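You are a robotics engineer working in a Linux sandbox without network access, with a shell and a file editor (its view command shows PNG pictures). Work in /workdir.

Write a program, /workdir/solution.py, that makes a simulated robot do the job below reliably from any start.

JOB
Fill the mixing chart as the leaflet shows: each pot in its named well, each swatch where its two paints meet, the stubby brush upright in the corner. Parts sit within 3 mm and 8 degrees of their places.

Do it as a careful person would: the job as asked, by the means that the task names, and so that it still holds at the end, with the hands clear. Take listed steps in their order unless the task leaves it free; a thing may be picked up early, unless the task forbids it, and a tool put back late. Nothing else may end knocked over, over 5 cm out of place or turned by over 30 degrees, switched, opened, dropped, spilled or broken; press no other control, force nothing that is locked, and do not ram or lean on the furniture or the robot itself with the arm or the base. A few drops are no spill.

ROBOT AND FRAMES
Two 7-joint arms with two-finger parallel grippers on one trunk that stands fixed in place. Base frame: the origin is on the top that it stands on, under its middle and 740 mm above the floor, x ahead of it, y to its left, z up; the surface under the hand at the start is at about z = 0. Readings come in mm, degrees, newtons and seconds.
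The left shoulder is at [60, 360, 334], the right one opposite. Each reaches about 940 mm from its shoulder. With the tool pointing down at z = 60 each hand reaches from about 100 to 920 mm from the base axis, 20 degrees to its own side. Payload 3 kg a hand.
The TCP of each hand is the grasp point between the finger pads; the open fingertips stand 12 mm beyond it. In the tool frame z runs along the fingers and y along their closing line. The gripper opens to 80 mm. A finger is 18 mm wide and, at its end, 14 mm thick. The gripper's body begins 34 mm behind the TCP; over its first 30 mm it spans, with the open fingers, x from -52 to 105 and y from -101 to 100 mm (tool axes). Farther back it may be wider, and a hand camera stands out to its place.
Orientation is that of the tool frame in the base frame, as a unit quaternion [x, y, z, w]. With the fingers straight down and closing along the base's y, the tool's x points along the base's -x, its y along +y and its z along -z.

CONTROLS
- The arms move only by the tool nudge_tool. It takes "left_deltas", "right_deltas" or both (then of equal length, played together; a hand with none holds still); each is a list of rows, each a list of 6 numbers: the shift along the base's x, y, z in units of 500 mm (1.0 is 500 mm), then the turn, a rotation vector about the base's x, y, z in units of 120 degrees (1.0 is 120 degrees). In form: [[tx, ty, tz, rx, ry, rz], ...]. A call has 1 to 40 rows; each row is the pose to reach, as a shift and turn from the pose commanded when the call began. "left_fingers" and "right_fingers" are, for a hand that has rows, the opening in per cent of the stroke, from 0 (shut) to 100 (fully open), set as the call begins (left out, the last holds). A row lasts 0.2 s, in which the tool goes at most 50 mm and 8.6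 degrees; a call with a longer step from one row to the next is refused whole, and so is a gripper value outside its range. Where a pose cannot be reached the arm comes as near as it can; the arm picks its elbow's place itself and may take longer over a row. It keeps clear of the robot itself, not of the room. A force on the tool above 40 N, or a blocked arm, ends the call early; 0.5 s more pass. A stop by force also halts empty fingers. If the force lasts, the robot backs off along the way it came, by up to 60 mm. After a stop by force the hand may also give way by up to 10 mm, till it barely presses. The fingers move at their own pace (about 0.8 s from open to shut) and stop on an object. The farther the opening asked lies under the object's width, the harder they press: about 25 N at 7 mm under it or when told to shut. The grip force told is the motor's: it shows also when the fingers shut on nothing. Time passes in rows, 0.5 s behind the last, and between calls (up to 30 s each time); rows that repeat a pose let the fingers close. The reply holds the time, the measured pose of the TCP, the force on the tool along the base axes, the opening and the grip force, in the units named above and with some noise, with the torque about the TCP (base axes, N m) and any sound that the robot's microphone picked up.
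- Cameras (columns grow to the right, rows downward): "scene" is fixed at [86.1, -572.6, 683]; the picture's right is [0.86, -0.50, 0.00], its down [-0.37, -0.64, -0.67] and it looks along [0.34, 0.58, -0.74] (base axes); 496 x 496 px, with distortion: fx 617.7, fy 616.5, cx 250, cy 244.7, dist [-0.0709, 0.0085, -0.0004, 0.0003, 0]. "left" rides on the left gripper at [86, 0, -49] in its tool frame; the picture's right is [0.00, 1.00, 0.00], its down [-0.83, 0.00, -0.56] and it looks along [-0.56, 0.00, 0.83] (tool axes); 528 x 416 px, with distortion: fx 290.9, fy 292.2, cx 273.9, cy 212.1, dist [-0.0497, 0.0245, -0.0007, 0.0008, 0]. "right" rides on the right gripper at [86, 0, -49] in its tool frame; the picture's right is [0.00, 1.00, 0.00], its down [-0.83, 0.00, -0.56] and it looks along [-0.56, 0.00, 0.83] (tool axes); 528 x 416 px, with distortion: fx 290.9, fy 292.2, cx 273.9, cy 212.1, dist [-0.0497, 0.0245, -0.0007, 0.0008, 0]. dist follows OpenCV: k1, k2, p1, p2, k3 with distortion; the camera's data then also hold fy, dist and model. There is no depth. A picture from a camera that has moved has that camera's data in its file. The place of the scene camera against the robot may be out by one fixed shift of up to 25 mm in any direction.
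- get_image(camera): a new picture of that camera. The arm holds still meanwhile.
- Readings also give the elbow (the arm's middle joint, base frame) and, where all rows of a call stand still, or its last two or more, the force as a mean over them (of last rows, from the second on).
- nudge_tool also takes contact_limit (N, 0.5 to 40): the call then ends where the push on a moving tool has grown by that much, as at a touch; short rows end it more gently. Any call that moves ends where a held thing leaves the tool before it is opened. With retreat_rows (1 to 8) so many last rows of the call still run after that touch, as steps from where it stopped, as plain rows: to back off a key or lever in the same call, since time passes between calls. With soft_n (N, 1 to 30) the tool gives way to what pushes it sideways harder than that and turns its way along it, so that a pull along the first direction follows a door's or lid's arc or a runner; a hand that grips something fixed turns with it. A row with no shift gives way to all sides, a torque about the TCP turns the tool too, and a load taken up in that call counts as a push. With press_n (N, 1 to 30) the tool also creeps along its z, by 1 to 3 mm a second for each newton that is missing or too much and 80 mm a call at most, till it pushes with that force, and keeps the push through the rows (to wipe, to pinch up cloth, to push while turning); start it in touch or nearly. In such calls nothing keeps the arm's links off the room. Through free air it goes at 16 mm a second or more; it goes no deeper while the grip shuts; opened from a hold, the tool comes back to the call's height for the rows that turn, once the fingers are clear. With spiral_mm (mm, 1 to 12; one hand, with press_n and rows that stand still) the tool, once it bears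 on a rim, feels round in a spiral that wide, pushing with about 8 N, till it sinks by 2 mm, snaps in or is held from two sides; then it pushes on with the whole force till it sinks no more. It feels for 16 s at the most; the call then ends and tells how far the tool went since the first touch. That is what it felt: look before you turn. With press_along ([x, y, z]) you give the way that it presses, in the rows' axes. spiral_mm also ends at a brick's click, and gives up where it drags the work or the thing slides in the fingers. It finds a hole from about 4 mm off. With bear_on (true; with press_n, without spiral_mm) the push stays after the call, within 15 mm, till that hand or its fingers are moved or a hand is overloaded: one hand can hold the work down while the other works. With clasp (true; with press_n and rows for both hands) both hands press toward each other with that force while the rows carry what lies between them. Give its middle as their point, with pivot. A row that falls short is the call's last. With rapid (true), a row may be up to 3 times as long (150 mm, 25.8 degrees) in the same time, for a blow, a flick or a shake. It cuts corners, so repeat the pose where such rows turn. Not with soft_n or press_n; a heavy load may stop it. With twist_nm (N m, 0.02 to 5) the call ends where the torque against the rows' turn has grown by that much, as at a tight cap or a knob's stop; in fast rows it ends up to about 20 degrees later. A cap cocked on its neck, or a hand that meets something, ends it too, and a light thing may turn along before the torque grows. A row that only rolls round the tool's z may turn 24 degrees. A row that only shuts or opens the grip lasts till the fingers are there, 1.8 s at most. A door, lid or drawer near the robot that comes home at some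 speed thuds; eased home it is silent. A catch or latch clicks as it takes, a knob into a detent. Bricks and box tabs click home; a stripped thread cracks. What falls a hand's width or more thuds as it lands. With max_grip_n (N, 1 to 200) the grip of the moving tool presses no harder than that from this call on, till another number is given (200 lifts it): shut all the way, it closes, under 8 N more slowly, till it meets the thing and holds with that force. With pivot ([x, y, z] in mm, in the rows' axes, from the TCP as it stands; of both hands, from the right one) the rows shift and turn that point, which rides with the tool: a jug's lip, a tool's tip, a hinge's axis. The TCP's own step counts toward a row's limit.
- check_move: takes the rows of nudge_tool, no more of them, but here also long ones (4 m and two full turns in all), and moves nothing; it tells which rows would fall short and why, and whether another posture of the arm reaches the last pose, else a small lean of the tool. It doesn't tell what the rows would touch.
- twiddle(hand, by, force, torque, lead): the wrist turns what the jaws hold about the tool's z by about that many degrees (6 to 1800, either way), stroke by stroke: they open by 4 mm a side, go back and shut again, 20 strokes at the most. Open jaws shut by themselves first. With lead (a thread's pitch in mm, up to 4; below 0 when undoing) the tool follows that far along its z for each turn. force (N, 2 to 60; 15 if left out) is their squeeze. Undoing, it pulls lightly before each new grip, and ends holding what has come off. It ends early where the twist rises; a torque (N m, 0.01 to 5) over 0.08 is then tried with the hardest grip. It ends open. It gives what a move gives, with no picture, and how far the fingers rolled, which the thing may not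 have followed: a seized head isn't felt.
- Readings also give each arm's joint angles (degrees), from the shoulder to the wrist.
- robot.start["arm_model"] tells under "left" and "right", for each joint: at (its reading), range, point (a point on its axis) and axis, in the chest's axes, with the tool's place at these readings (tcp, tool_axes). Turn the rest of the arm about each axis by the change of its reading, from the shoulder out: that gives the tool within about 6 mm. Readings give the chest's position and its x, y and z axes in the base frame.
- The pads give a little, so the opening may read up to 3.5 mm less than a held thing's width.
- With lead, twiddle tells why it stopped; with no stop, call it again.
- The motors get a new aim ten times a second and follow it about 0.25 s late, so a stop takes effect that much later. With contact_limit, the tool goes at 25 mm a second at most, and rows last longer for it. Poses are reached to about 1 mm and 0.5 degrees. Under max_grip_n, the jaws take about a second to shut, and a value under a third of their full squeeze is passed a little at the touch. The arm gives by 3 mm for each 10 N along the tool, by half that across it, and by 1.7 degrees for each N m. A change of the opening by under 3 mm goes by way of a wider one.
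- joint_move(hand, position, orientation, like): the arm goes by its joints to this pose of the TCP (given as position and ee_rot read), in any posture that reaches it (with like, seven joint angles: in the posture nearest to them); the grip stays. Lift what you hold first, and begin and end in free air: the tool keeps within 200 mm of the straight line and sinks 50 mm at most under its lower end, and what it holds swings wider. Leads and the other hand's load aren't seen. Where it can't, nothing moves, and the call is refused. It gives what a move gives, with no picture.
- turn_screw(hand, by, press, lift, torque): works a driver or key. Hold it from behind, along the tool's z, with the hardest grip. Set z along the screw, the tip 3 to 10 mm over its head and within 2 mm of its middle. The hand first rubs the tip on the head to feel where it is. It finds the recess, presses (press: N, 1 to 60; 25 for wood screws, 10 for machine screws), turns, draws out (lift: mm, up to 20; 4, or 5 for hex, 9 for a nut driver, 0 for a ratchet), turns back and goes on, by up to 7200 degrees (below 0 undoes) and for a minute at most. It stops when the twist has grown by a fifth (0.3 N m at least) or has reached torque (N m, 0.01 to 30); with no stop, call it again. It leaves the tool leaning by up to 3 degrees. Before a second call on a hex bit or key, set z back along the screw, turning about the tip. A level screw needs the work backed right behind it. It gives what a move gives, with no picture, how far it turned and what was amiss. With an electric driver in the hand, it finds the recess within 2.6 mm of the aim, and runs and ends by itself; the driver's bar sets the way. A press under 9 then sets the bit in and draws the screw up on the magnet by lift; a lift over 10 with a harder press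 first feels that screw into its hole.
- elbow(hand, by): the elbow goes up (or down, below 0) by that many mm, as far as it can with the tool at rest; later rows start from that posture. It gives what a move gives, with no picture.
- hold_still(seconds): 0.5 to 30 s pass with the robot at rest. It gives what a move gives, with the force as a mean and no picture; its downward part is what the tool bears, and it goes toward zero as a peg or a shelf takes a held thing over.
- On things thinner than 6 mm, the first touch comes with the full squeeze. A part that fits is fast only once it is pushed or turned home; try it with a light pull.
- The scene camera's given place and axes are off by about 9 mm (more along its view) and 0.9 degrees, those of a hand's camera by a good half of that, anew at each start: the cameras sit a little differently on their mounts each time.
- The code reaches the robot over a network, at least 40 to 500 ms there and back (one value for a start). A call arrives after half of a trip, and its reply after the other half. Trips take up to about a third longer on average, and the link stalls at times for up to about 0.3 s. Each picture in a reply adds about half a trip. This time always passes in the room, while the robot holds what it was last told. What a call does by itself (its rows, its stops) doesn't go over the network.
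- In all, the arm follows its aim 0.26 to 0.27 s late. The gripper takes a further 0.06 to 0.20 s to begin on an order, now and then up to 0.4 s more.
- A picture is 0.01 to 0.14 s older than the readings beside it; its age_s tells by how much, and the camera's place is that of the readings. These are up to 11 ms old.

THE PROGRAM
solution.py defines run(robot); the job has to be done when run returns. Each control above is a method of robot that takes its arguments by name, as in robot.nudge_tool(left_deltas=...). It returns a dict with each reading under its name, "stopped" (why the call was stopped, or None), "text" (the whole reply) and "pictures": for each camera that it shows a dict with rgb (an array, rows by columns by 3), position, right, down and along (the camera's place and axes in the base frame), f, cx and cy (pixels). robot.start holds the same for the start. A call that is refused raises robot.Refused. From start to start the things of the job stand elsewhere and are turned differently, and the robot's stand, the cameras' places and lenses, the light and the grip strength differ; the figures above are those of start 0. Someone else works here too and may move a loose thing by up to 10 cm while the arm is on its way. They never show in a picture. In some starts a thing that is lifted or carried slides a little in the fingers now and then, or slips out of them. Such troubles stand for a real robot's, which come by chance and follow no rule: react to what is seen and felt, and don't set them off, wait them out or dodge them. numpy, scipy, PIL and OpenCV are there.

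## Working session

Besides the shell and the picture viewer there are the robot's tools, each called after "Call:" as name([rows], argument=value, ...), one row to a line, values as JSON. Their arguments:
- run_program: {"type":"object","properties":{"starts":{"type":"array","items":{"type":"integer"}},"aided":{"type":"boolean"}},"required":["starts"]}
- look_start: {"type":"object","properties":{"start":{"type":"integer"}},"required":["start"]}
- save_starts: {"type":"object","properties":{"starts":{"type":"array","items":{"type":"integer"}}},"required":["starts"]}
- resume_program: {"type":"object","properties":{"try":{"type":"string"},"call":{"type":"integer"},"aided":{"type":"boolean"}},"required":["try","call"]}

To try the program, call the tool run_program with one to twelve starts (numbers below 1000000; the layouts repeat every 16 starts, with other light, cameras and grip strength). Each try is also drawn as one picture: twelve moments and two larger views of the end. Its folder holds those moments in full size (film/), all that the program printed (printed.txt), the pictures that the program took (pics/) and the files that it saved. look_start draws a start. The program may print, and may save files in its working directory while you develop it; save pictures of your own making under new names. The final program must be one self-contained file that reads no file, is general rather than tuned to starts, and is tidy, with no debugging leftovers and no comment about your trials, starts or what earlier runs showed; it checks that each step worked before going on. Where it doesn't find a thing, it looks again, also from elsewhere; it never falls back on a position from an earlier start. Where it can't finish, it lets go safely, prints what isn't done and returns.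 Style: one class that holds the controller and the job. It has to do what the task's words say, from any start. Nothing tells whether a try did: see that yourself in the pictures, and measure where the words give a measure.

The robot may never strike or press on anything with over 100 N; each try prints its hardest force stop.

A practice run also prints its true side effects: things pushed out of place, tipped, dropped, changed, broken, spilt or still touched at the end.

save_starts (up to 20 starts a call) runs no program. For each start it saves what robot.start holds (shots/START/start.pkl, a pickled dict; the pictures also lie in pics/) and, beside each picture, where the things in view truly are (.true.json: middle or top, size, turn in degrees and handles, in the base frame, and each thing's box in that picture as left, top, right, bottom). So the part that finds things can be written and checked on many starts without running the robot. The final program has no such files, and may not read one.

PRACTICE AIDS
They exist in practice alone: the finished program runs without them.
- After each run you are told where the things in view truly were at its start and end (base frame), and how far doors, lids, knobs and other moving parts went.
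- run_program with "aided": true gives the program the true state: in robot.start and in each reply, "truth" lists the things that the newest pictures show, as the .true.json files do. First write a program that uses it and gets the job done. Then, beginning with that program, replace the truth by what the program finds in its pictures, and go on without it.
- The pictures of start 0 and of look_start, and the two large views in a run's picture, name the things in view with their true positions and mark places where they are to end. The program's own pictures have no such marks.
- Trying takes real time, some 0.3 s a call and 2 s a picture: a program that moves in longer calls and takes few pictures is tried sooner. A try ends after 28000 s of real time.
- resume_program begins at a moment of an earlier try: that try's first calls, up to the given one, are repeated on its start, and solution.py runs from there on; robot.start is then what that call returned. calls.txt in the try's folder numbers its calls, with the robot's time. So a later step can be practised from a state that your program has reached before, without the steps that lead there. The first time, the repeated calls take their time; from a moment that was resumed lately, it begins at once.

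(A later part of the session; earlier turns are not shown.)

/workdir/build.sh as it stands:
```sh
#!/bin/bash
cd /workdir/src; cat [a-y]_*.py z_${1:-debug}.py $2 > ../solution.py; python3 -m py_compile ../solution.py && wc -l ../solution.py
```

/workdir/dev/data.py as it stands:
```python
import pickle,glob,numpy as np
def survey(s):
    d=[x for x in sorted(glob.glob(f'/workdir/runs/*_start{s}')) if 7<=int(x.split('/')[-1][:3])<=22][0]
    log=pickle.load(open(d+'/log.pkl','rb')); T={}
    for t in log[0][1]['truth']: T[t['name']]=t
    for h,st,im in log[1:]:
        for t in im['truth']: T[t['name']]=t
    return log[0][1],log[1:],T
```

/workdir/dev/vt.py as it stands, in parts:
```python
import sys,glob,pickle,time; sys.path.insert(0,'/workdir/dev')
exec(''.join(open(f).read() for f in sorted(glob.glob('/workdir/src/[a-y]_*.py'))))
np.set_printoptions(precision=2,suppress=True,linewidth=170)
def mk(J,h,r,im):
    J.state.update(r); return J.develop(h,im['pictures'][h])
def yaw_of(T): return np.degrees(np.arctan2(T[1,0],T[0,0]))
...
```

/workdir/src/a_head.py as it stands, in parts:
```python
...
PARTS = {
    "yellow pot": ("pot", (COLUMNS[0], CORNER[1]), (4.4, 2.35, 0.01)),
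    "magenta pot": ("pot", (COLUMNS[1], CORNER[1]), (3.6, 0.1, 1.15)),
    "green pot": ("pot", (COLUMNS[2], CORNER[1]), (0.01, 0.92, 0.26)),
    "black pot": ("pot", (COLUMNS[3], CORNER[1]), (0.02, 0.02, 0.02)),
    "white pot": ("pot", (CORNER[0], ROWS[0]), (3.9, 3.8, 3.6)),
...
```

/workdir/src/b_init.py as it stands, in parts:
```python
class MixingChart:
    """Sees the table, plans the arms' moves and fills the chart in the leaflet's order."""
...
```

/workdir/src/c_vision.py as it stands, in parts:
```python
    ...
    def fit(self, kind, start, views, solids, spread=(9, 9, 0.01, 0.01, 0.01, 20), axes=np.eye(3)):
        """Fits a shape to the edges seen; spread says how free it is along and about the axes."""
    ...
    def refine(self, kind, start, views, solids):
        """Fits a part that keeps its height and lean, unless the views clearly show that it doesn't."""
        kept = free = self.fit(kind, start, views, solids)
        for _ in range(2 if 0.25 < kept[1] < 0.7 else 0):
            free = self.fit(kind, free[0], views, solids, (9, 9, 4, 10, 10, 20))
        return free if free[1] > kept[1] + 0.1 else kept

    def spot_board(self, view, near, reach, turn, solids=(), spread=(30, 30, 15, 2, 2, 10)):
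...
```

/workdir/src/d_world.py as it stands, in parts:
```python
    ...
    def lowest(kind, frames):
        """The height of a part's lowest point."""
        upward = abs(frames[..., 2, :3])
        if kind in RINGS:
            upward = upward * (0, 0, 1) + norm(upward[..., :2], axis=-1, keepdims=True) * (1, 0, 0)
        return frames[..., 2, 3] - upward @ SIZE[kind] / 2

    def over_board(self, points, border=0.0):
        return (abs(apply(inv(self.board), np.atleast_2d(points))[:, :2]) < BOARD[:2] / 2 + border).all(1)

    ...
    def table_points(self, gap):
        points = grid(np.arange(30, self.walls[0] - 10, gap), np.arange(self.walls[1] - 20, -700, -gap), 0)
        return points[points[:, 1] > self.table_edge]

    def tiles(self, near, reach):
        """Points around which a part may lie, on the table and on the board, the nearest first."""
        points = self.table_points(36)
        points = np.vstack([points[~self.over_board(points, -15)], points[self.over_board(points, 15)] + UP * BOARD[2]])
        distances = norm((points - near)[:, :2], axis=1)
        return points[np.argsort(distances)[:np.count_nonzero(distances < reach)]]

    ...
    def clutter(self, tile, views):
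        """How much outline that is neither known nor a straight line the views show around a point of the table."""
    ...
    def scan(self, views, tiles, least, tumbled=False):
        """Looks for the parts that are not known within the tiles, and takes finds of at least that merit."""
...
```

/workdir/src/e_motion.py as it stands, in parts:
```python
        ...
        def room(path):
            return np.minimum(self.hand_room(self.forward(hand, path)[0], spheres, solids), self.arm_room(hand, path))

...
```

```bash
        self.f = open('log.txt', 'w'); self.n = 0; self.t0 = time.time(); self.shots = []; self.events = []; self.pecks = 0; self.sup = None
        super().__init__(robot)
    def log(self, *a):
        print('%4d %6.1f %5.0f' % (self.n, self.state['t'], time.time() - self.t0), *a, file=self.f, flush=True)
    def report(self, t):
        self.log('TROUBLE', t); self.events.append('%d:%s' % (self.n, str(t).replace('the ', '').replace(' swatch', '')[:34]))
    def call(self, control, **a):
        self.n += 1; h = self.active or 'left'; held = self.load and self.load.name
        try: r = super().call(control, **a)
        except self.robot.Refused as e:
            extra = ''
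            if control == 'joint_move':
                q = np.array([a['like']]); T = self.forward(h, q)[0]
                extra = (_d(T[0]), q.round(), 'arm', self.arm_room(h, q).round(), 'hand', self.hand_room(T, self.hand_spheres(self.state[h + '_width']), self.fixtures()[3:] + self.other_arm(h)).round())
            self.log('REFUSED', control, h, extra or a, e); raise
        except RuntimeError:
            self.log('SLIP', control, held, _d(self.tool(h)), self.state['stopped']); raise
        if control == 'joint_move':
            q = self.joints(h)[None]
            self.log('  jm', h, _d(self.tool(h)), 'err', norm(self.tool(h)[:3, 3] - a['position']).round(1), 'dq', abs(self.joints(h) - a['like']).max().round(0), self.joints(h).round(), 'w', self.state[h + '_width'], 'arm', self.arm_room(h, q).round(), r or '')
        if r and 'as much as was asked' not in r: self.log('STOP', control, r, self.state[h + '_contact_force'], _d(self.tool(h)))
        if any(w in self.state['text'] for w in ('sound', 'thud', 'click', 'heard')): self.log('SOUND', [l for l in self.state['text'].split('\n') if any(w in l for w in ('sound', 'thud', 'click', 'heard'))])
        return r
    def slide(self, goal, *a, **k):
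        hand = self.active; q = self.joints(hand); r = super().slide(goal, *a, **k)
        self.log('  sl', goal[:3, 3].round(1), 'err', between(goal, self.tool(hand)), k.get('contact_limit', ''), 'F', self.state[hand + '_contact_force'], 'dq', abs(self.joints(hand) - q).max().round(0), 'w', self.state[hand + '_width'], (r or '')[:18])
        if k.get('contact_limit') == 3.5:
            self.pecks += 1; self.log('  peck', ((self.frames[self.load.name] - self._slot)[:3, 3] @ level_axes(goal)), np.array(self.state[hand + '_contact_force']) @ level_axes(goal))
        return r
    def insert(self, slot):
        self._slot = slot; p = self.pecks; r = super().insert(slot); T = self.tool(self.active)
        self.log('INSERT', self.load.name, self.active, r, self.pecks - p, (self.frames[self.load.name] - slot)[:3, 3] @ level_axes(T), _d(T)); return r
    def set_fingers(self, width):
        super().set_fingers(width); hand = self.active; self.log('  fingers', round(width, 1), self.state[hand + '_width'], self.state[hand + '_grip_force'], 'F', self.state[hand + '_contact_force'])
    def develop(self, hand, picture):
        if hasattr(self, 'load'):
            self.n += 1
            self.shots.append(copy.deepcopy(dict(n=self.n, hand=hand, pic={k: v for k, v in picture.items() if k != 'rgb'}, state={k: v for k, v in self.state.items() if k not in ('pictures', 'truth')},
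                 **{k: getattr(self, k) for k in ('fix', 'board', 'leaflet', 'walls', 'table_edge', 'frames', 'lost', 'load', 'active', 'shunned', 'biases', 'aim', 'way_out')})))
            self.log('  look', hand, len(self.shots) - 1)
        return super().develop(hand, picture)
    def calibrate(self, s):
        super().calibrate(s); self.log('CAL', len(s), self.board[:3, 3], bearing(self.board[:3, 0]).round(2), [between(pose(), f) for f in self.fix.values()], np.round(self.walls), round(self.table_edge), self.leaflet[:3, 3])
    def scan(self, *a, **k):
        old = set(self.frames)
        if len(old) == len(PARTS): return
        super().scan(*a, **k)
        self.log('SCAN', a[2:], k, {n: (self.frames[n][:3, 3].round().tolist(), self.frames[n][2, 2].round(2).item()) for n in self.frames if n not in old}, 'missing', [n for n in PARTS if n not in self.frames])
    def plan(self, name, *a, **k):
        p = super().plan(name, *a, **k)
        self.log('PLAN', name, self.frames[name][:3, 3].round(), self.frames[name][2, :3], p and (p.hand, _d(p.tool), int(p.opening), 'final' if p.final else 'layover', p.aside)); return p
    def colour_costs(self, *a):
        self.cc = super().colour_costs(*a); return self.cc
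    def refine(self, *a):
        r = super().refine(*a); self.ref = r; return r
    def track(self, name, views, least):
        old = self.frames[name]; seated = self.seated(name); super().track(name, views, least)
        other = min([v for k, v in self.cc.items() if k != name], default=np.array([9.]))
        self.log('TRACK' if least > .3 else '  track', name, 'seated' if seated else 'loose', 'ok' if name in self.frames else 'LOST', between(old, self.ref[0]), 'sup %.2f col %.2f %.2f' % (self.ref[1], self.cc[name].item(), other.item()))
    def fit(self, kind, start, *a, **k):
        r = super().fit(kind, start, *a, **k); self.sup = round(r[1], 2); self.fits = getattr(self, 'fits', [])[-3:] + [r]
        return r
    def check_board(self, views):
        old = self.board
        try: super().check_board(views)
        finally: self.log('BOARD', between(old, self.board)[[0, 1, 5]], self.sup, 'dz %.2f' % (self.fits[-1][0][2, 3] - BOARD[2]))
    def gauge(self, view):
        old = self.frames[self.load.name]; A = np.kron(np.eye(2), level_axes(self.tool(view.hand))); r = None
        try: r = super().gauge(view); return r
        finally: self.log('GAUGE', self.load.name, 'SLID' if r else r, *['%s %.2f' % ((between(old, f) @ A).round(1), s) for f, s in self.fits[-3:]])
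    def seek(self, name, *a):
        self.log('SEEK', name); self.events.append('seek ' + name.replace(' swatch', '')); return super().seek(name, *a)
def run(robot):
    J = Debug(robot)
    try: J.run()
    except Exception: J.log(traceback.format_exc()); print('CRASH', traceback.format_exc()[-300:])
    pickle.dump(J.shots, open('shots.pkl', 'wb'))
    print('calls', J.n, 'real', round(time.time() - J.t0), 'pecks', J.pecks, J.events[:14])
EOF
sed -i "s/for k in ('fix','board','leaflet','walls','table_edge','frames','placed','load','active'):/for k in ('fix','board','leaflet','walls','table_edge','frames','lost','load','active','shunned','biases','aim','way_out'):/" dev/vt.py
./build.sh; cat /tmp/t5.py; cat /tmp/p1.py
```

```text
1327 ../solution.py
exec(open('/workdir/dev/vt.py').read())
from data import survey
cal=pickle.load(open('/workdir/dev/cal.pkl','rb')); room=pickle.load(open('/workdir/dev/room.pkl','rb'))
cv2.setNumThreads(1)
for s in map(int,sys.argv[1:]):
    st,log,T=survey(s); J=MixingChart(Record(start=st)); J.board,J.fix=cal[s]; V=[mk(J,*e) for e in log]
    J.leaflet,J.walls,J.table_edge=room[s]; VV=[V[i] for i in (0,1,2,3,4,5,6,10,11,12,13)]
    J.ntiles=0; t=time.time(); tiles=J.table_points(36); tiles=tiles[~J.over_board(tiles,-10)]
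    J.scan(VV,tiles); F=J.frames
    false=max([f.merit for f in J.allfinds if f.name not in F or norm((f.frame-F[f.name])[:2,3])>25]+[0])
    t=time.time()-t; J.frames={}; cl=min((max(J.clutter(tl,VV) for tl in tiles[np.argsort(norm(tiles-f[:3,3],axis=1))[:2]]),n) for n,f in F.items())
    print(s,J.ntiles,'%.1f s'%t,'missing',[n for n in PARTS if n not in F],'false %.2f'%false,'min clutter %.3f %s'%cl)
    for x in J.finds.values():
        tr=T.get(x.name.replace(' pot',' sample pot')); e=norm(x.frame[:2,3]-tr['centre'][:2]) if tr else -1
        ey=(yaw_of(x.frame)-tr['yaw']+90)%180-90 if tr and 'swatch' in x.name else 0
        if e>3.5 or abs(ey)>4 or x.merit<.35 or x.frame[2,2]<.9: print('    ',x.name,x.frame[:3,3],x.frame[:3,2],'err %.1f %.0f sup %.2f merit %.2f cost %.2f'%(e,ey,x.support,x.merit,x.cost))
    pickle.dump((J.board,J.fix,room[s],F),open(f'/workdir/dev/world{s}.pkl','wb'))
exec(open('/workdir/dev/vt.py').read())
from data import survey
cv2.setNumThreads(1)
def desc(T):
    tilt=np.degrees(np.arctan2(T[2,0],-T[2,2])); return 'yaw %4.0f tilt %3.0f'%(np.degrees(np.arctan2(-T[0,1],T[1,1])),tilt)
for s in map(int,sys.argv[1:]):
    st,log,T=survey(s); J=MixingChart(Record(start=st))
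    J.board,J.fix,(J.leaflet,J.walls,J.table_edge),J.frames=pickle.load(open(f'/workdir/dev/world{s}.pkl','rb'))
    def put(h,q):
        F=J.forward(h,q[None])[0][0]; J.state[h+'_joint angles']=q; J.state[h+'_position']=F[:3,3]; J.state[h+'_ee_rot']=Rotation.from_matrix(F[:3,:3]).as_quat(); J.state[h+'_width']=30
    for h in HANDS: put(h,J.home(h)[1])
    t0=time.time(); vias=0
    for n in PARTS:
        for k in range(3):
            t=time.time(); p=J.plan(n,[])
            if not p: print(s,n,J.frames[n][:3,3],'NO PLAN'); del J.frames[n]; break
            h=p.hand
            if J.active not in (None,h): put(J.active,J.home(J.active)[1])
            J.active=h
            try:
                r1=J.route(h,raised(p.tool,HOVER),p.joints,set()); put(h,p.joints); J.load=p.load
                g=J.destination(h,p.load,p.joints); direct=J.over_board(g.frame[:3,3])
                r2=J.route(h,raised(g.frame@inv(p.load.grip),HOVER),g.joints,set())
            except RuntimeError as e: print(s,n,e); r1=r2=[]
            put(h,g.joints); J.load=None; vias+=len(r1)+len(r2)-2
            if p.cost>88: print(s,n.ljust(17),J.frames[n][:3,3].round(),h,desc(p.tool),'w',p.opening,p.joints.round(),'cost %.0f'%p.cost,'slot' if direct else g.frame[:3,3].round(),desc(g.frame@inv(p.load.grip)),len(r1),len(r2),'%.1fs'%(time.time()-t))
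            J.frames[n]=g.frame
            if direct: break
    print(s,'total %.0f s'%(time.time()-t0),'vias',vias)
```

```bash
cd /workdir && cat > dev/t_scan.py <<'EOF'
exec(open('/workdir/dev/vt.py').read())
from data import survey
cal=pickle.load(open('/workdir/dev/cal.pkl','rb')); room=pickle.load(open('/workdir/dev/room.pkl','rb'))
cv2.setNumThreads(1)
for s in map(int,sys.argv[1:]):
    st,log,T=survey(s); J=MixingChart(Record(start=st)); J.board,J.fix=cal[s]; V=[mk(J,*e) for e in log]
    J.leaflet,J.walls,J.table_edge=room[s]; VV=[V[i] for i in (0,1,2,3,4,5,6,10,11,12,13)]
    t=time.time(); tiles=J.table_points(36); tiles=tiles[~J.over_board(tiles,-10)]
    J.scan(VV,sorted(tiles,key=lambda t:-J.clutter(t,VV)),.1); F=J.frames
    print(s,'%.1f s'%(time.time()-t),'missing',[n for n in PARTS if n not in F],flush=True)
    for n,f in F.items():
        tr=T.get(n.replace(' pot',' sample pot')); e=norm(f[:3,3]-tr['centre']) if tr else -1
        ey=(yaw_of(f)-tr['yaw']+90)%180-90 if tr and 'swatch' in n else 0
        if e>3.5 or abs(ey)>4 or f[2,2]<.9995: print('    ',n,f[:3,3],f[:3,2],'err %.1f %.0f'%(e,ey))
EOF
export OMP_NUM_THREADS=1; (python3 dev/t_scan.py 0 1 2 3 4 5 6 7 > /tmp/o1.txt 2>&1 &  python3 dev/t_scan.py 8 9 10 11 12 13 14 15 > /tmp/o2.txt 2>&1; wait); cat /tmp/o1.txt /tmp/o2.txt
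```

```text
0 19.2 s missing []
     cream swatch [ 185.75 -202.75    9.81] [-0.03 -0.04  1.  ] err 0.8 0
1 19.8 s missing []
     violet swatch [ 488.14 -345.99    8.93] [ 0.07 -0.04  1.  ] err 1.6 1
2 22.9 s missing []
3 24.9 s missing []
     grey swatch [457.79  95.14   1.44] [-0.    0.05  1.  ] err 9.8 -1
4 19.8 s missing []
5 26.6 s missing []
6 25.6 s missing []
7 22.1 s missing []
     brush [190.46 392.09  10.  ] [ 0.97  0.25 -0.  ] err -1.0 0
8 29.1 s missing []
     brown swatch [ 371.38 -282.03   11.77] [-0.02 -0.17  0.98] err -1.0 0
9 23.8 s missing []
10 20.2 s missing []
11 22.4 s missing []
12 25.8 s missing []
13 18.5 s missing []
14 26.6 s missing []
     cream swatch [ 256.38 -109.15    7.55] [ 0.01 -0.08  1.  ] err 2.5 -0
15 20.6 s missing []
```

```bash
cd /workdir && cat > dev/ed.py <<'EOF'
def sub(p, a, b):
    s=open(p).read(); assert s.count(a)==1, (p, a, s.count(a)); open(p,'w').write(s.replace(a,b))
def cut(p, a, b, new):
    s=open(p).read(); i=s.index(a); j=s.index(b,i) if b else len(s); open(p,'w').write(s[:i]+new+s[j:])
H,I,V,W,M,J,D=['/workdir/src/'+x+'.py' for x in 'a_head b_init c_vision d_world e_motion f_job z_debug'.split()]
EOF
python3 - <<'EOF'
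exec(open('/workdir/dev/ed.py').read())
sub(V,'''        """Fits a part that keeps its height and lean, unless the views clearly show that it doesn't."""
        kept = free = self.fit(kind, start, views, solids)
        for _ in range(2 if 0.25 < kept[1] < 0.7 else 0):
            free = self.fit(kind, free[0], views, solids, (9, 9, 4, 10, 10, 20))
        return free if free[1] > kept[1] + 0.1 else kept
''','''        """Fits a part; unless it lies flat on the table, its height and lean may change if that fits much better."""
        kept = free = self.fit(kind, start, views, solids)
        if 0.2 < kept[1] < 0.7 and (self.lowest(kind, start) > 5 or 0.01 < abs(start[2, 2]) < 0.9999):
            for _ in range(2):
                free = self.fit(kind, free[0], views, solids, (9, 9, 4, 10, 10, 20))
        return free if free[1] > kept[1] + 0.08 else kept
''')
EOF
./build.sh
```

```text
1328 ../solution.py
```

Call:
run_program(starts=[0,2,5,9])

```text
start 0: the program ran to its end; ended at 5131 s after 2532 calls; force stops 1, the hardest at 40 N; side effects: none; picture: runs/013_start0/film.png
truly, at the start (base frame, mm): yellow sample pot middle [359.0, 428.0, 17.0], turned -100.0 degrees; green sample pot middle [208.0, 467.0, 17.0], turned -47.0 degrees; black sample pot middle [428.0, 469.0, 17.0], turned -155.0 degrees; white sample pot middle [311.0, 374.0, 17.0], turned -149.0 degrees; blue sample pot middle [435.0, 374.0, 17.0], turned 80.0 degrees; red sample pot middle [368.0, 489.0, 17.0], turned -121.0 degrees; cream swatch middle [185.0, -203.0, 10.0], turned -21.0 degrees; pale pink swatch middle [380.0, -300.0, 10.0], turned 59.0 degrees; mint swatch middle [452.0, -195.0, 10.0], turned -137.0 degrees; grey swatch middle [386.0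, -108.0, 10.0], turned -108.0 degrees; leaf green swatch middle [652.0, -74.0, 10.0], turned 120.0 degrees; violet swatch middle [273.0, -138.0, 10.0], turned 173.0 degrees; teal swatch middle [183.0, -58.0, 10.0], turned -142.0 degrees; navy swatch middle [485.0, -132.0, 10.0], turned 10.0 degrees; orange swatch middle [521.0, -224.0, 10.0], turned -164.0 degrees; crimson swatch middle [228.0, -289.0, 10.0], turned 40.0 degrees
truly, at the end (base frame, mm): yellow sample pot middle [419.0, 232.0, 31.0], turned -16.0 degrees; magenta sample pot middle [419.0, 171.0, 31.0], turned -132.0 degrees; green sample pot middle [419.0, 108.0, 31.0], turned -108.0 degrees; black sample pot middle [418.0, 47.0, 31.0], turned 146.0 degrees; white sample pot middle [368.0, 296.0, 31.0], turned -148.0 degrees; blue sample pot middle [317.0, 297.0, 31.0], turned 94.0 degrees; red sample pot middle [268.0, 296.0, 31.0], turned -152.0 degrees; cream swatch middle [367.0, 233.0, 24.0], turned 89.0 degrees; pale pink swatch middle [366.0, 171.0, 24.0], turned 89.0 degrees; mint swatch middle [366.0, 109.0, 24.0], turned -90.0 degrees; grey swatch middle [366.0, 47.0, 24.0], turned -90.0 degrees; leaf green swatch middle [318.0, 233.0, 24.0], turned -91.0 degrees; violet swatch middle [317.0, 172.0, 24.0], turned -90.0 degrees; teal swatch middle [388.0, 476.0, 10.0], turned -30.0 degrees; navy swatch middle [300.0, -153.0, 10.0], turned 90.0 degrees; orange swatch middle [267.0, 234.0, 24.0], turned -90.0 degrees
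Not in place: yellow pot, black pot, teal swatch, navy swatch, brown swatch, maroon swatch.
calls 2532 real 4979 pecks 102 ['87:yellow pot slipped out of fingers', 'seek yellow pot', 'seek cream', 'seek pale pink', '430:grey could not be left where it sh', 'seek grey', '476:fingers got no hold of leaf green', 'seek leaf green', '503:fingers got no hold of leaf green', 'seek leaf green', '530:fingers got no hold of leaf green', 'seek leaf green', '556:fingers got no hold of leaf green', 'seek leaf green']

start 2: the program ran to its end; ended at 2943 s after 1643 calls; force stops 1, the hardest at 40 N; side effects: none; picture: runs/013_start2/film.png
truly, at the start (base frame, mm): yellow sample pot middle [167.0, 170.0, 17.0], turned -55.0 degrees; magenta sample pot middle [402.0, 275.0, 17.0], turned -177.0 degrees; green sample pot middle [234.0, 402.0, 17.0], turned -90.0 degrees; black sample pot middle [301.0, 383.0, 17.0], turned -154.0 degrees; white sample pot middle [146.0, 68.0, 17.0], turned -118.0 degrees; blue sample pot middle [341.0, 275.0, 17.0], turned -106.0 degrees; red sample pot middle [394.0, 431.0, 17.0], turned -146.0 degrees; cream swatch middle [611.0, -152.0, 10.0], turned -104.0 degrees; pale pink swatch middle [144.0, -227.0, 10.0], turned 86.0 degrees; mint swatch middle [332.0, -170.0, 10.0], turned 70.0 degrees; grey swatch middle [147.0, -117.0, 10.0], turned 89.0 degrees; leaf green swatch middle [453.0, -355.0, 10.0], turned 23.0 degrees; violet swatch middle [268.0, -261.0, 10.0], turned 116.0 degrees; teal swatch middle [531.0, -243.0, 10.0], turned 74.0 degrees; navy swatch middle [253.0, -139.0, 10.0], turned 128.0 degrees; orange swatch middle [440.0, -180.0, 10.0], turned 88.0 degrees
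truly, at the end (base frame, mm): yellow sample pot middle [421.0, 132.0, 31.0], turned -85.0 degrees; magenta sample pot middle [420.0, 70.0, 31.0], turned 168.0 degrees; green sample pot middle [421.0, 8.0, 31.0], turned -60.0 degrees; black sample pot middle [421.0, -54.0, 31.0], turned 176.0 degrees; white sample pot middle [369.0, 196.0, 31.0], turned -148.0 degrees; blue sample pot middle [319.0, 196.0, 31.0], turned -106.0 degrees; red sample pot middle [268.0, 196.0, 31.0], turned -177.0 degrees; cream swatch middle [369.0, 133.0, 24.0], turned -90.0 degrees; pale pink swatch middle [368.0, 71.0, 24.0], turned 90.0 degrees; mint swatch middle [368.0, 9.0, 24.0], turned 90.0 degrees; grey swatch middle [147.0, -117.0, 10.0], turned 89.0 degrees; leaf green swatch middle [319.0, 132.0, 24.0], turned 90.0 degrees; violet swatch middle [319.0, 71.0, 24.0], turned 90.0 degrees; teal swatch middle [318.0, 8.0, 24.0], turned 89.0 degrees; navy swatch middle [318.0, -54.0, 24.0], turned 90.0 degrees; orange swatch middle [268.0, 133.0, 24.0], turned 90.0 degrees
Not in place: grey swatch.
calls 1643 real 2056 pecks 79 ['253:left arm refuses way', 'seek pale pink', '295:mint could not be left where it sh', 'seek mint', 'seek mint', '348:not where it was: grey', 'seek grey', '368:not where it was: grey', 'seek grey', '388:not where it was: grey', 'seek grey', '408:not where it was: grey', 'seek grey', '428:not where it was: grey']

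start 5: the program ran to its end; ended at 1219 s after 696 calls; force stops 0; side effects: none; picture: runs/013_start5/film.png
truly, at the start (base frame, mm): yellow sample pot middle [411.0, 387.0, 17.0], turned -154.0 degrees; magenta sample pot middle [185.0, 271.0, 17.0], turned 53.0 degrees; green sample pot middle [212.0, 410.0, 17.0], turned 144.0 degrees; black sample pot middle [292.0, 367.0, 17.0], turned -46.0 degrees; white sample pot middle [508.0, 276.0, 17.0], turned -77.0 degrees; blue sample pot middle [488.0, 350.0, 17.0], turned -24.0 degrees; red sample pot middle [589.0, 376.0, 17.0], turned 150.0 degrees; cream swatch middle [489.0, -201.0, 10.0], turned 180.0 degrees; pale pink swatch middle [240.0, -221.0, 10.0], turned -171.0 degrees; mint swatch middle [380.0, -86.0, 10.0], turned 6.0 degrees; grey swatch middle [448.0, -306.0, 10.0], turned 61.0 degrees; leaf green swatch middle [282.0, -99.0, 10.0], turned 61.0 degrees; violet swatch middle [239.0, -359.0, 10.0], turned -69.0 degrees; teal swatch middle [435.0, -418.0, 10.0], turned -166.0 degrees; navy swatch middle [298.0, -309.0, 10.0], turned -51.0 degrees; orange swatch middle [148.0, -42.0, 10.0], turned -145.0 degrees
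truly, at the end (base frame, mm): yellow sample pot middle [420.0, 180.0, 31.0], turned 175.0 degrees; magenta sample pot middle [421.0, 118.0, 31.0], turned 37.0 degrees; green sample pot middle [421.0, 56.0, 31.0], turned 99.0 degrees; black sample pot middle [421.0, -5.0, 31.0], turned -76.0 degrees; white sample pot middle [369.0, 243.0, 31.0], turned -61.0 degrees; blue sample pot middle [318.0, 243.0, 31.0], turned -54.0 degrees; red sample pot middle [268.0, 243.0, 31.0], turned 74.0 degrees; cream swatch middle [368.0, 180.0, 24.0], turned -90.0 degrees; pale pink swatch middle [368.0, 118.0, 24.0], turned -90.0 degrees; mint swatch middle [368.0, 56.0, 24.0], turned 90.0 degrees; grey swatch middle [368.0, -6.0, 24.0], turned 90.0 degrees; leaf green swatch middle [319.0, 180.0, 24.0], turned 90.0 degrees; violet swatch middle [318.0, 118.0, 24.0], turned -90.0 degrees; teal swatch middle [318.0, 56.0, 24.0], turned -90.0 degrees; navy swatch middle [318.0, -7.0, 24.0], turned -90.0 degrees; orange swatch middle [268.0, 180.0, 24.0], turned -90.0 degrees
The chart is complete.
calls 696 real 986 pecks 76 ['105:right arm refuses way', '110:right arm refuses way', '115:right arm refuses way', '120:right arm refuses way', '421:left arm refuses way', '427:left arm refuses way', '433:left arm refuses way', '439:left arm refuses way', 'seek brush']

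start 9: the program ran to its end; ended at 1854 s after 1018 calls; force stops 1, the hardest at 40 N; side effects: none; picture: runs/013_start9/film.png
truly, at the start (base frame, mm): yellow sample pot middle [111.0, 239.0, 17.0], turned 110.0 degrees; magenta sample pot middle [184.0, 324.0, 17.0], turned -120.0 degrees; green sample pot middle [516.0, 225.0, 17.0], turned -17.0 degrees; black sample pot middle [317.0, 561.0, 17.0], turned -66.0 degrees; white sample pot middle [439.0, 414.0, 17.0], turned -174.0 degrees; blue sample pot middle [289.0, 425.0, 17.0], turned 116.0 degrees; cream swatch middle [204.0, -196.0, 10.0], turned 123.0 degrees; pale pink swatch middle [363.0, -48.0, 10.0], turned -132.0 degrees; mint swatch middle [503.0, -76.0, 10.0], turned -63.0 degrees; grey swatch middle [235.0, -301.0, 10.0], turned 78.0 degrees; leaf green swatch middle [300.0, -241.0, 10.0], turned -29.0 degrees; violet swatch middle [448.0, -331.0, 10.0], turned -176.0 degrees; teal swatch middle [393.0, -233.0, 10.0], turned -81.0 degrees; navy swatch middle [527.0, -186.0, 10.0], turned -109.0 degrees; orange swatch middle [462.0, -216.0, 10.0], turned -160.0 degrees; crimson swatch middle [310.0, -114.0, 10.0], turned 105.0 degrees
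truly, at the end (base frame, mm): yellow sample pot middle [421.0, 232.0, 31.0], turned 155.0 degrees; magenta sample pot middle [184.0, 324.0, 17.0], turned -120.0 degrees; green sample pot middle [422.0, 108.0, 31.0], turned -33.0 degrees; black sample pot middle [422.0, 46.0, 31.0], turned -141.0 degrees; white sample pot middle [369.0, 295.0, 31.0], turned 157.0 degrees; blue sample pot middle [319.0, 296.0, 31.0], turned 87.0 degrees; red sample pot middle [269.0, 296.0, 31.0], turned -31.0 degrees; cream swatch middle [369.0, 232.0, 24.0], turned 89.0 degrees; pale pink swatch middle [369.0, 170.0, 24.0], turned -90.0 degrees; mint swatch middle [369.0, 108.0, 24.0], turned -90.0 degrees; grey swatch middle [370.0, 46.0, 24.0], turned 90.0 degrees; leaf green swatch middle [319.0, 232.0, 24.0], turned -90.0 degrees; violet swatch middle [320.0, 170.0, 24.0], turned -90.0 degrees; teal swatch middle [319.0, 108.0, 24.0], turned -90.0 degrees; navy swatch middle [319.0, 46.0, 24.0], turned -90.0 degrees; orange swatch middle [269.0, 232.0, 24.0], turned -91.0 degrees
Not in place: magenta pot, green pot, black pot.
calls 1018 real 1686 pecks 56 ['84:right arm refuses way', '89:right arm refuses way', '94:right arm refuses way', '135:right arm refuses way', '141:right arm refuses way', '146:right arm refuses way', '154:left arm refuses way', '160:right arm refuses way', '165:right arm refuses way', '170:right arm refuses way', '178:left arm refuses way', '185:right arm refuses way', '190:right arm refuses way', '196:right arm refuses way']
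```

```bash
cd /workdir; grep -h -E "REFUSED" runs/013_start{5,9,2,0}/log.txt | cut -c18-175 | sed 's/array//g; s/joint_move//; s/  */ /g' | sort -u -k3,7 | awk 'NR%2==1' | head -40; grep -h "  jm" runs/013_start*/log.txt | sed 's/.*arm \[\([-0-9]*\).*/\1/' | sort -n | uniq -c | head -20 | tr '\n' ';'
```

```text
 REFUSED left ('[ 143.8 -227. 116.5] y-94 t-0', ([[ 82., 26., 0., 118., -0., 36., -12.]]), 'arm', ([38.]), 'hand', ([39.])) i
 REFUSED left ('[ 143.8 -227.1 71.5] y-94 t-0', ([[ 82., 31., 0., 117., -0., 32., -12.]]), 'arm', ([35.]), 'hand', ([32.])) i
 REFUSED left ('[ 234.3 -301.5 116.5] y-102 t0', ([[ 75., 39., 0., 95., -0., 46., -27.]]), 'arm', ([29.]), 'hand', ([24.])) i
 REFUSED left ('[ 234.3 -301.5 71.5] y78 t0', ([[ 50., 48., 29., 93., -30., 47., -190.]]), 'arm', ([31.]), 'hand', ([20.
 REFUSED left ('[ 239.4 -359.3 71.5] y-68 t-0', ([[ 56., 58., 29., 74., -30., 55., 22.]]), 'arm', ([20.]), 'hand', ([8.])) it
 REFUSED left ('[ 244.8 -387.5 71.5] y-93 t-15', ([[ 55., 57., 27., 80., -28., 34., -3.]]), 'arm', ([34.]), 'hand', ([11.])) 
 REFUSED left ('[ 246.9 -376.9 72.6] y-109 t-2', ([[ 58., 59., 26., 71., -29., 53., -20.]]), 'arm', ([15.]), 'hand', ([13.])) 
 REFUSED right ('[110.5 237.9 121. ] y90 t0', ([[ 85., 26., 0., 116., -0., 38., -5.]]), 'arm', ([13.]), 'hand', ([13.])) it fo
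 REFUSED right ('[110.5 237.9 76. ] y150 t-0', ([[ 85., 31., 0., 116., -0., 33., -65.]]), 'arm', ([13.]), 'hand', ([7.])) it f
 REFUSED right ('[110.6 237.9 76. ] y150 t-0', ([[ 85., 31., 0., 116., -0., 33., -65.]]), 'arm', ([13.]), 'hand', ([7.])) it f
 REFUSED right ('[133.6 214.5 75.9] y135 t-0', ([[ 82., 29., 1., 121., -1., 31., -52.]]), 'arm', ([37.]), 'hand', ([36.])) it 
 REFUSED right ('[182.8 322.9 76. ] y-150 t-20', ([[ 51., 60., 36., 74., -18., 68., -125.]]), 'arm', ([16.]), 'hand', ([6
 REFUSED right ('[182.8 322.9 76. ] y-180 t0', ([[ 55., 49., 29., 90., -30., 48., -84.]]), 'arm', ([9.]), 'hand', ([2.])) it fo
 REFUSED right ('[182.8 322.9 76. ] y-60 t40', ([[ 39., 52., 43., 110., 17., 3., 104.]]), 'arm', ([31.]), 'hand', ([14.])) it 
 REFUSED right ('[182.8 322.9 76. ] y135 t-15', ([[ 70., 42., 9., 99., 13., 32., -69.]]), 'arm', ([20.]), 'hand', ([17.])) it
 REFUSED right ('[182.8 322.9 76. ] y150 t-0', ([[ 55., 49., 29., 90., -30., 48., -54.]]), 'arm', ([9.]), 'hand', ([2.])) it fo
 REFUSED right ('[182.8 322.9 76. ] y30 t28', ([[ 52., 65., 38., 65., -15., 78., 52.]]), 'arm', ([27.]), 'hand', ([10.])) it f
 REFUSED right ('[183.3 323.8 121. ] y-60 t40', ([[ 40., 45., 42., 112., 26., 7., 101.]]), 'arm', ([30.]), 'hand', ([20.])) it 
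 REFUSED right ('[183.3 323.8 76. ] y-165 t-15', ([[ 50., 55., 35., 83., -19., 57., -109.]]), 'arm', ([23.]), 'hand', ([1
 REFUSED right ('[183.3 323.8 76. ] y120 t-15', ([[ 72., 42., 8., 101., 11., 27., -52.]]), 'arm', ([25.]), 'hand', ([7.])) it 
 REFUSED right ('[183.3 323.8 76. ] y180 t-15', ([[ 49., 54., 36., 87., -18., 51., -96.]]), 'arm', ([32.]), 'hand', ([17.])) it
 REFUSED right ('[183.8 323.4 121. ] y135 t-15', ([[ 70., 37., 9., 100., 13., 36., -68.]]), 'arm', ([22.]), 'hand', ([24.])) it
 REFUSED right ('[183.8 323.4 76. ] y-165 t0', ([[ 55., 49., 29., 90., -30., 48., -99.]]), 'arm', ([10.]), 'hand', ([6.])) it f
 REFUSED right ('[183.8 323.4 76. ] y120 t-15', ([[ 71., 42., 8., 101., 11., 27., -52.]]), 'arm', ([26.]), 'hand', ([8.])) it 
 REFUSED right ('[183.8 323.4 76. ] y150 t-15', ([[ 48., 50., 34., 95., -18., 38., -66.]]), 'arm', ([31.]), 'hand', ([18.])) it
 REFUSED right ('[183.8 323.4 76. ] y180 t-15', ([[ 48., 54., 36., 87., -18., 51., -96.]]), 'arm', ([32.]), 'hand', ([18.])) it
 REFUSED right ('[185.4 271.2 76. ] y120 t-0', ([[ 79., 37., 0., 105., -0., 38., -41.]]), 'arm', ([32.]), 'hand', ([28.])) it 
 REFUSED right ('[185.5 271.2 121. ] y120 t0', ([[ 79., 32., 0., 106., -0., 42., -41.]]), 'arm', ([34.]), 'hand', ([35.])) it f
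 REFUSED right ('[185.5 271.2 76. ] y120 t-0', ([[ 79., 37., 0., 105., -0., 38., -41.]]), 'arm', ([32.]), 'hand', ([29.])) it 
 REFUSED right ('[185.5 271.2 76. ] y165 t-0', ([[ 79., 37., 0., 105., -0., 38., -86.]]), 'arm', ([32.]), 'hand', ([27.])) it 
 REFUSED right ('[185.6 271.1 76. ] y165 t-0', ([[ 79., 37., 0., 105., -0., 38., -86.]]), 'arm', ([32.]), 'hand', ([28.])) it 
 REFUSED right ('[187.4 313.7 78.7] y178 t-8', ([[ 53., 49., 30., 91., -20., 48., -90.]]), 'arm', ([29.]), 'hand', ([16.])) it 
 REFUSED right ('[191.5 307.2 75.8] y131 t-11', ([[ 65., 41., 13., 102., 0., 30., -57.]]), 'arm', ([30.]), 'hand', ([26.])) it
 REFUSED right ('[198.3 290.4 87.4] y165 t0', ([[ 51., 44., 30., 99., -29., 46., -70.]]), 'arm', ([30.]), 'hand', ([28.])) it f
 REFUSED left ('[206. 277.5 209.2] y-65 t36', ([[ 80., -47., -41., 170., -32., 91., 6.]]), 'arm', ([30.]), 'hand', ([50.])) it f
      1 0;      1 6;      7 11;     30 12;      7 13;      1 20;      1 22;      1 23;      1 24;      3 26;      5 27;      2 28;      9 29;     62 30;    312 31;     40 32;     21 33;     56 34;     23 35;     40 36;
```

```bash
cd /workdir && grep -h -E "STOP|SLIP|SOUND" runs/013_start{5,9,2,0}/log.txt | cut -c1-260 | sed 's/stopped in row//; s/the commanded pose is now the measured one//'; grep -v -E "^ *[0-9]+ +[0-9.]+ +[0-9]+   (look|track)" runs/013_start0/log.txt | awk '$1>=464 && $1<=478' | cut -c1-200
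```

```text
 270  467.4   384 STOP nudge_tool  2 (right hand): it sank and bears again, or is held from two sides;  [-0.1, 0.1, 1.1] [368.9 182.6  35.1] y90 t1
 345  591.9   474 STOP nudge_tool  2 (left hand): it sank and bears again, or is held from two sides;  [0.5, -0.3, 0.1] [368.7  59.4  35.8] y-90 t-1
 378  642.3   510 STOP nudge_tool  2 (right hand): it sank and bears again, or is held from two sides;  [0.4, -0.1, 0.1] [368.8  -3.1  37.8] y90 t0
 408  690.6   547 STOP nudge_tool  2 (right hand): it sank and bears again, or is held from two sides;  [0.8, 0.0, 0.2] [319.4 182.6  35.9] y90 t0
 561  973.5   783 STOP nudge_tool  2 (left hand): it sank and bears again, or is held from two sides;  [-1.2, -0.2, 0.3] [318.   -6.8  36.2] y-90 t1
 597 1034.9   827 STOP nudge_tool  2 (right hand): it sank and bears again, or is held from two sides;  [0.3, -1.3, 1.5] [266.8 179.5  34.6] y180 t1
 123  204.8   181 STOP nudge_tool  2 (left hand): it sank and bears again, or is held from two sides;  [-0.1, 0.1, 0.8] [419.9 232.   40.9] y-15 t54
 374  626.4   513 STOP nudge_tool  2 (left hand): it sank and bears again, or is held from two sides;  [0.3, -0.4, 0.4] [317.7 295.5  40.2] y-15 t29
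 551  934.1   749 STOP nudge_tool  6 (left hand): the force on the tool passed its limit at 40 N (the readings are from after the stop);  [-0.2, -1.8, -0.8] [369.3  44.8  36.2] y-90 t-15
 242  405.2   317 STOP nudge_tool  2 (right hand): it sank and bears again, or is held from two sides;  [0.1, -1.1, 1.0] [369.5 133.3  35. ] y91 t-0
 267  443.8   347 STOP nudge_tool  6 (left hand): the force on the tool passed its limit at 40 N (the readings are from after the stop);  [0.5, -1.0, -0.4] [368.4  69.5  36.5] y-90 t-15
 652 1142.8   769 STOP nudge_tool  2 (right hand): it sank and bears again, or is held from two sides;  [-0.4, -0.1, 0.2] [317.5 131.9  35.1] y180 t1
 729 1269.5   853 STOP nudge_tool  2 (left hand): it sank and bears again, or is held from two sides;  [0.6, -1.3, 0.2] [318.4 -54.9  35.1] y-90 t1
 849 1465.0   998 STOP nudge_tool  2 (left hand): it sank and bears again, or is held from two sides;  [0.0, 1.1, 2.0] [269.5  18.9  45.3] y-90 t1
 906 1574.9  1095 STOP nudge_tool  2 (left hand): it sank and bears again, or is held from two sides;  [-0.2, 0.5, 0.3] [268.9  15.9  44.6] y-90 t1
 942 1630.7  1140 STOP nudge_tool  2 (left hand): it sank and bears again, or is held from two sides;  [-0.7, 0.6, 1.2] [268.1   6.6  34.6] y-91 t0
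  87  155.2   144 SLIP nudge_tool yellow pot [360.3 425.8  76.7] y30 t28 None
  88  156.0   145 STOP nudge_tool  1 (left hand): the held thing left the tool;  [-0.4, -0.4, -1.2] [360.4 425.8  76.5] y30 t28
 293  526.4   429 STOP nudge_tool  2 (left hand): it sank and bears again, or is held from two sides;  [0.0, -1.1, 0.8] [267.9 295.1  42.4] y-15 t39
 324  575.0   463 STOP nudge_tool  2 (left hand): it sank and bears again, or is held from two sides;  [0.9, 0.8, 1.2] [369.9 231.9  35.3] y-0 t3
 856 1610.5  1199 STOP nudge_tool  2 (left hand): it sank and bears again, or is held from two sides;  [-0.8, -0.7, 0.2] [319.  170.9  36.5] y-0 t0
 892 1666.3  1233 SLIP joint_move navy swatch [316.4  45.1  84.6] y90 t0 stopped (right hand): the held thing left the tool; 
 941 1802.4  1461 STOP nudge_tool  2 (right hand): it sank and bears again, or is held from two sides;  [-0.3, 1.2, 1.6] [315.9  48.9  36.2] y90 t0
 975 1862.7  1511 STOP nudge_tool  2 (right hand): it sank and bears again, or is held from two sides;  [0.1, 0.6, 1.2] [266.5 234.1  36. ] y90 t0
1061 2016.9  1626 SLIP nudge_tool maroon swatch [268.   47.4  58. ] y-90 t-0  2 (left hand): the force on the tool changed by as much as was asked; the commanded pose now lies on the row's line, as far along as the tool got
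1175 2209.0  1755 STOP nudge_tool  1 (right hand): the force on the tool passed its limit at 40 N (the readings are from after the stop);  [0.2, 0.3, -0.1] [259.4  45.9  37.2] y16 t20
1406 2609.8  2056 STOP nudge_tool  2 (left hand): it sank and bears again, or is held from two sides;  [0.1, 0.0, -0.4] [420.3 296.1  68.4] y179 t-1
1430 2653.1  2107 STOP nudge_tool  2 (left hand): it sank and bears again, or is held from two sides;  [0.0, 0.1, -0.3] [420.3 294.5  68. ] y180 t0
1449 2684.0  2139 SLIP joint_move brush [419.  293.6 116.3] y179 t0 stopped (left hand): the held thing left the tool; 
1478 2770.4  2270 SLIP hold_still brush [419.5 295.3 117.4] y-75 t-0 None
1479 2771.3  2270 STOP joint_move stopped (left hand): the held thing left the tool;  [0.2, -0.3, 0.2] [419.5 295.3 117.3] y-75 t0
1769 3570.8  3361 STOP nudge_tool  2 (right hand): it sank and bears again, or is held from two sides;  [-0.5, 1.0, 0.7] [317.6 231.2  38.2] y90 t-13
2116 4167.3  3801 SLIP hold_still teal swatch [387.  505.2  75.8] y-30 t2 None
2117 4168.3  3802 STOP joint_move stopped (left hand): the held thing left the tool;  [0.2, 0.6, 0.2] [387.  505.2  75.8] y-31 t2
2231 4357.9  3937 STOP nudge_tool  2 (right hand): it sank and bears again, or is held from two sides;  [-0.1, 1.1, 1.2] [265.9 113.4  34.4] y90 t0
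2396 4724.1  4289 SLIP joint_move maroon swatch [ 357.  -308.5   69.4] y30 t28 stopped (right hand): the held thing left the tool; 
 464  806.2   630 BOARD [ 0.05 -0.22  0.01] 0.79 dz -0.02
 464  806.2   630 TRACK grey swatch seated ok [ 0.33  0.   -0.   -0.    0.    0.17] sup 0.75 col 3.35 2.68
 464  806.2   633 PLAN leaf green swatch [652. -75.  10.] [-0.  0.  1.] ('left', '[651.7 -75.   21.5] y-134 t48', 70, 'layover', False)
 465  812.0   635   jm right [ 468.8 -168.9  316.9] y45 t0 err 0.6 dq 0.0 [ 24. -16.   2. 138.  -1.  57. -19.] w 30.4 arm [50.] 
 466  814.0   636   jm right [ 339.6 -369.9  470.4] y-0 t-0 err 0.6 dq 0.0 [ -2. -51.   0. 141.  -0.  90.  -2.] w 30.4 arm [31.] 
 467  817.7   638   jm left [527.1 224.  348. ] y-60 t18 err 0.8 dq 2.0 [ 33.  -7.  -9. 123. -21.  73. -27.] w 80.4 arm [55.] 
 468  819.8   639   jm left [526.5 -44.  116.7] y-134 t48 err 1.2 dq 2.0 [ 69.  37. -19. 106. -45.  57. -50.] w 80.4 arm [32.] 
 469  822.3   640   jm left [652.2 -75.   71.9] y-134 t48 err 0.6 dq 2.0 [ 58.  59. -17.  75. -40.  59. -61.] w 80.4 arm [35.] 
 470  823.8   641   fingers 70.0 69.9 0.1 F [0.3, -0.4, -0.2]
 472  825.0   642 TRACK leaf green swatch loose ok [ 0.76  0.27 -0.    0.   -0.   -0.09] sup 0.79 col 1.35 4.81
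 473  826.3   643   sl [652.5 -74.8  71.5] err [-0.45 -0.35 -0.9  -0.05 -0.25  0.05]  F [-0.5, -0.7, -0.4] dq 0.0 w 69.9 
 474  829.0   644   sl [652.5 -74.8  21.5] err [-0.15 -0.15  1.1   0.   -0.11  0.11] 5 F [-0.3, 0.5, 0.3] dq 6.0 w 69.9 
 475  830.6   645   fingers 0 47.0 25.4 F [-0.2, -0.1, -0.6]
 476  832.1   645   fingers 70.0 70.1 0.0 F [-0.3, 0.2, 0.7]
 476  832.1   645 TROUBLE the fingers got no hold of the leaf green swatch
 477  833.2   646   sl [652.4 -74.8  71.5] err [ 0.59 -0.31 -0.2  -0.01  0.07 -0.04]  F [-0.5, -0.7, -0.5] dq 6.0 w 70.1 
 477  833.2   646 SEEK leaf green swatch
 478  835.7   648   jm left [527.9 -45.1 116.3] y-134 t48 err 0.1 dq 1.0 [ 68.  37. -19. 106. -45.  57. -50.] w 70.1 arm [31.] 
```

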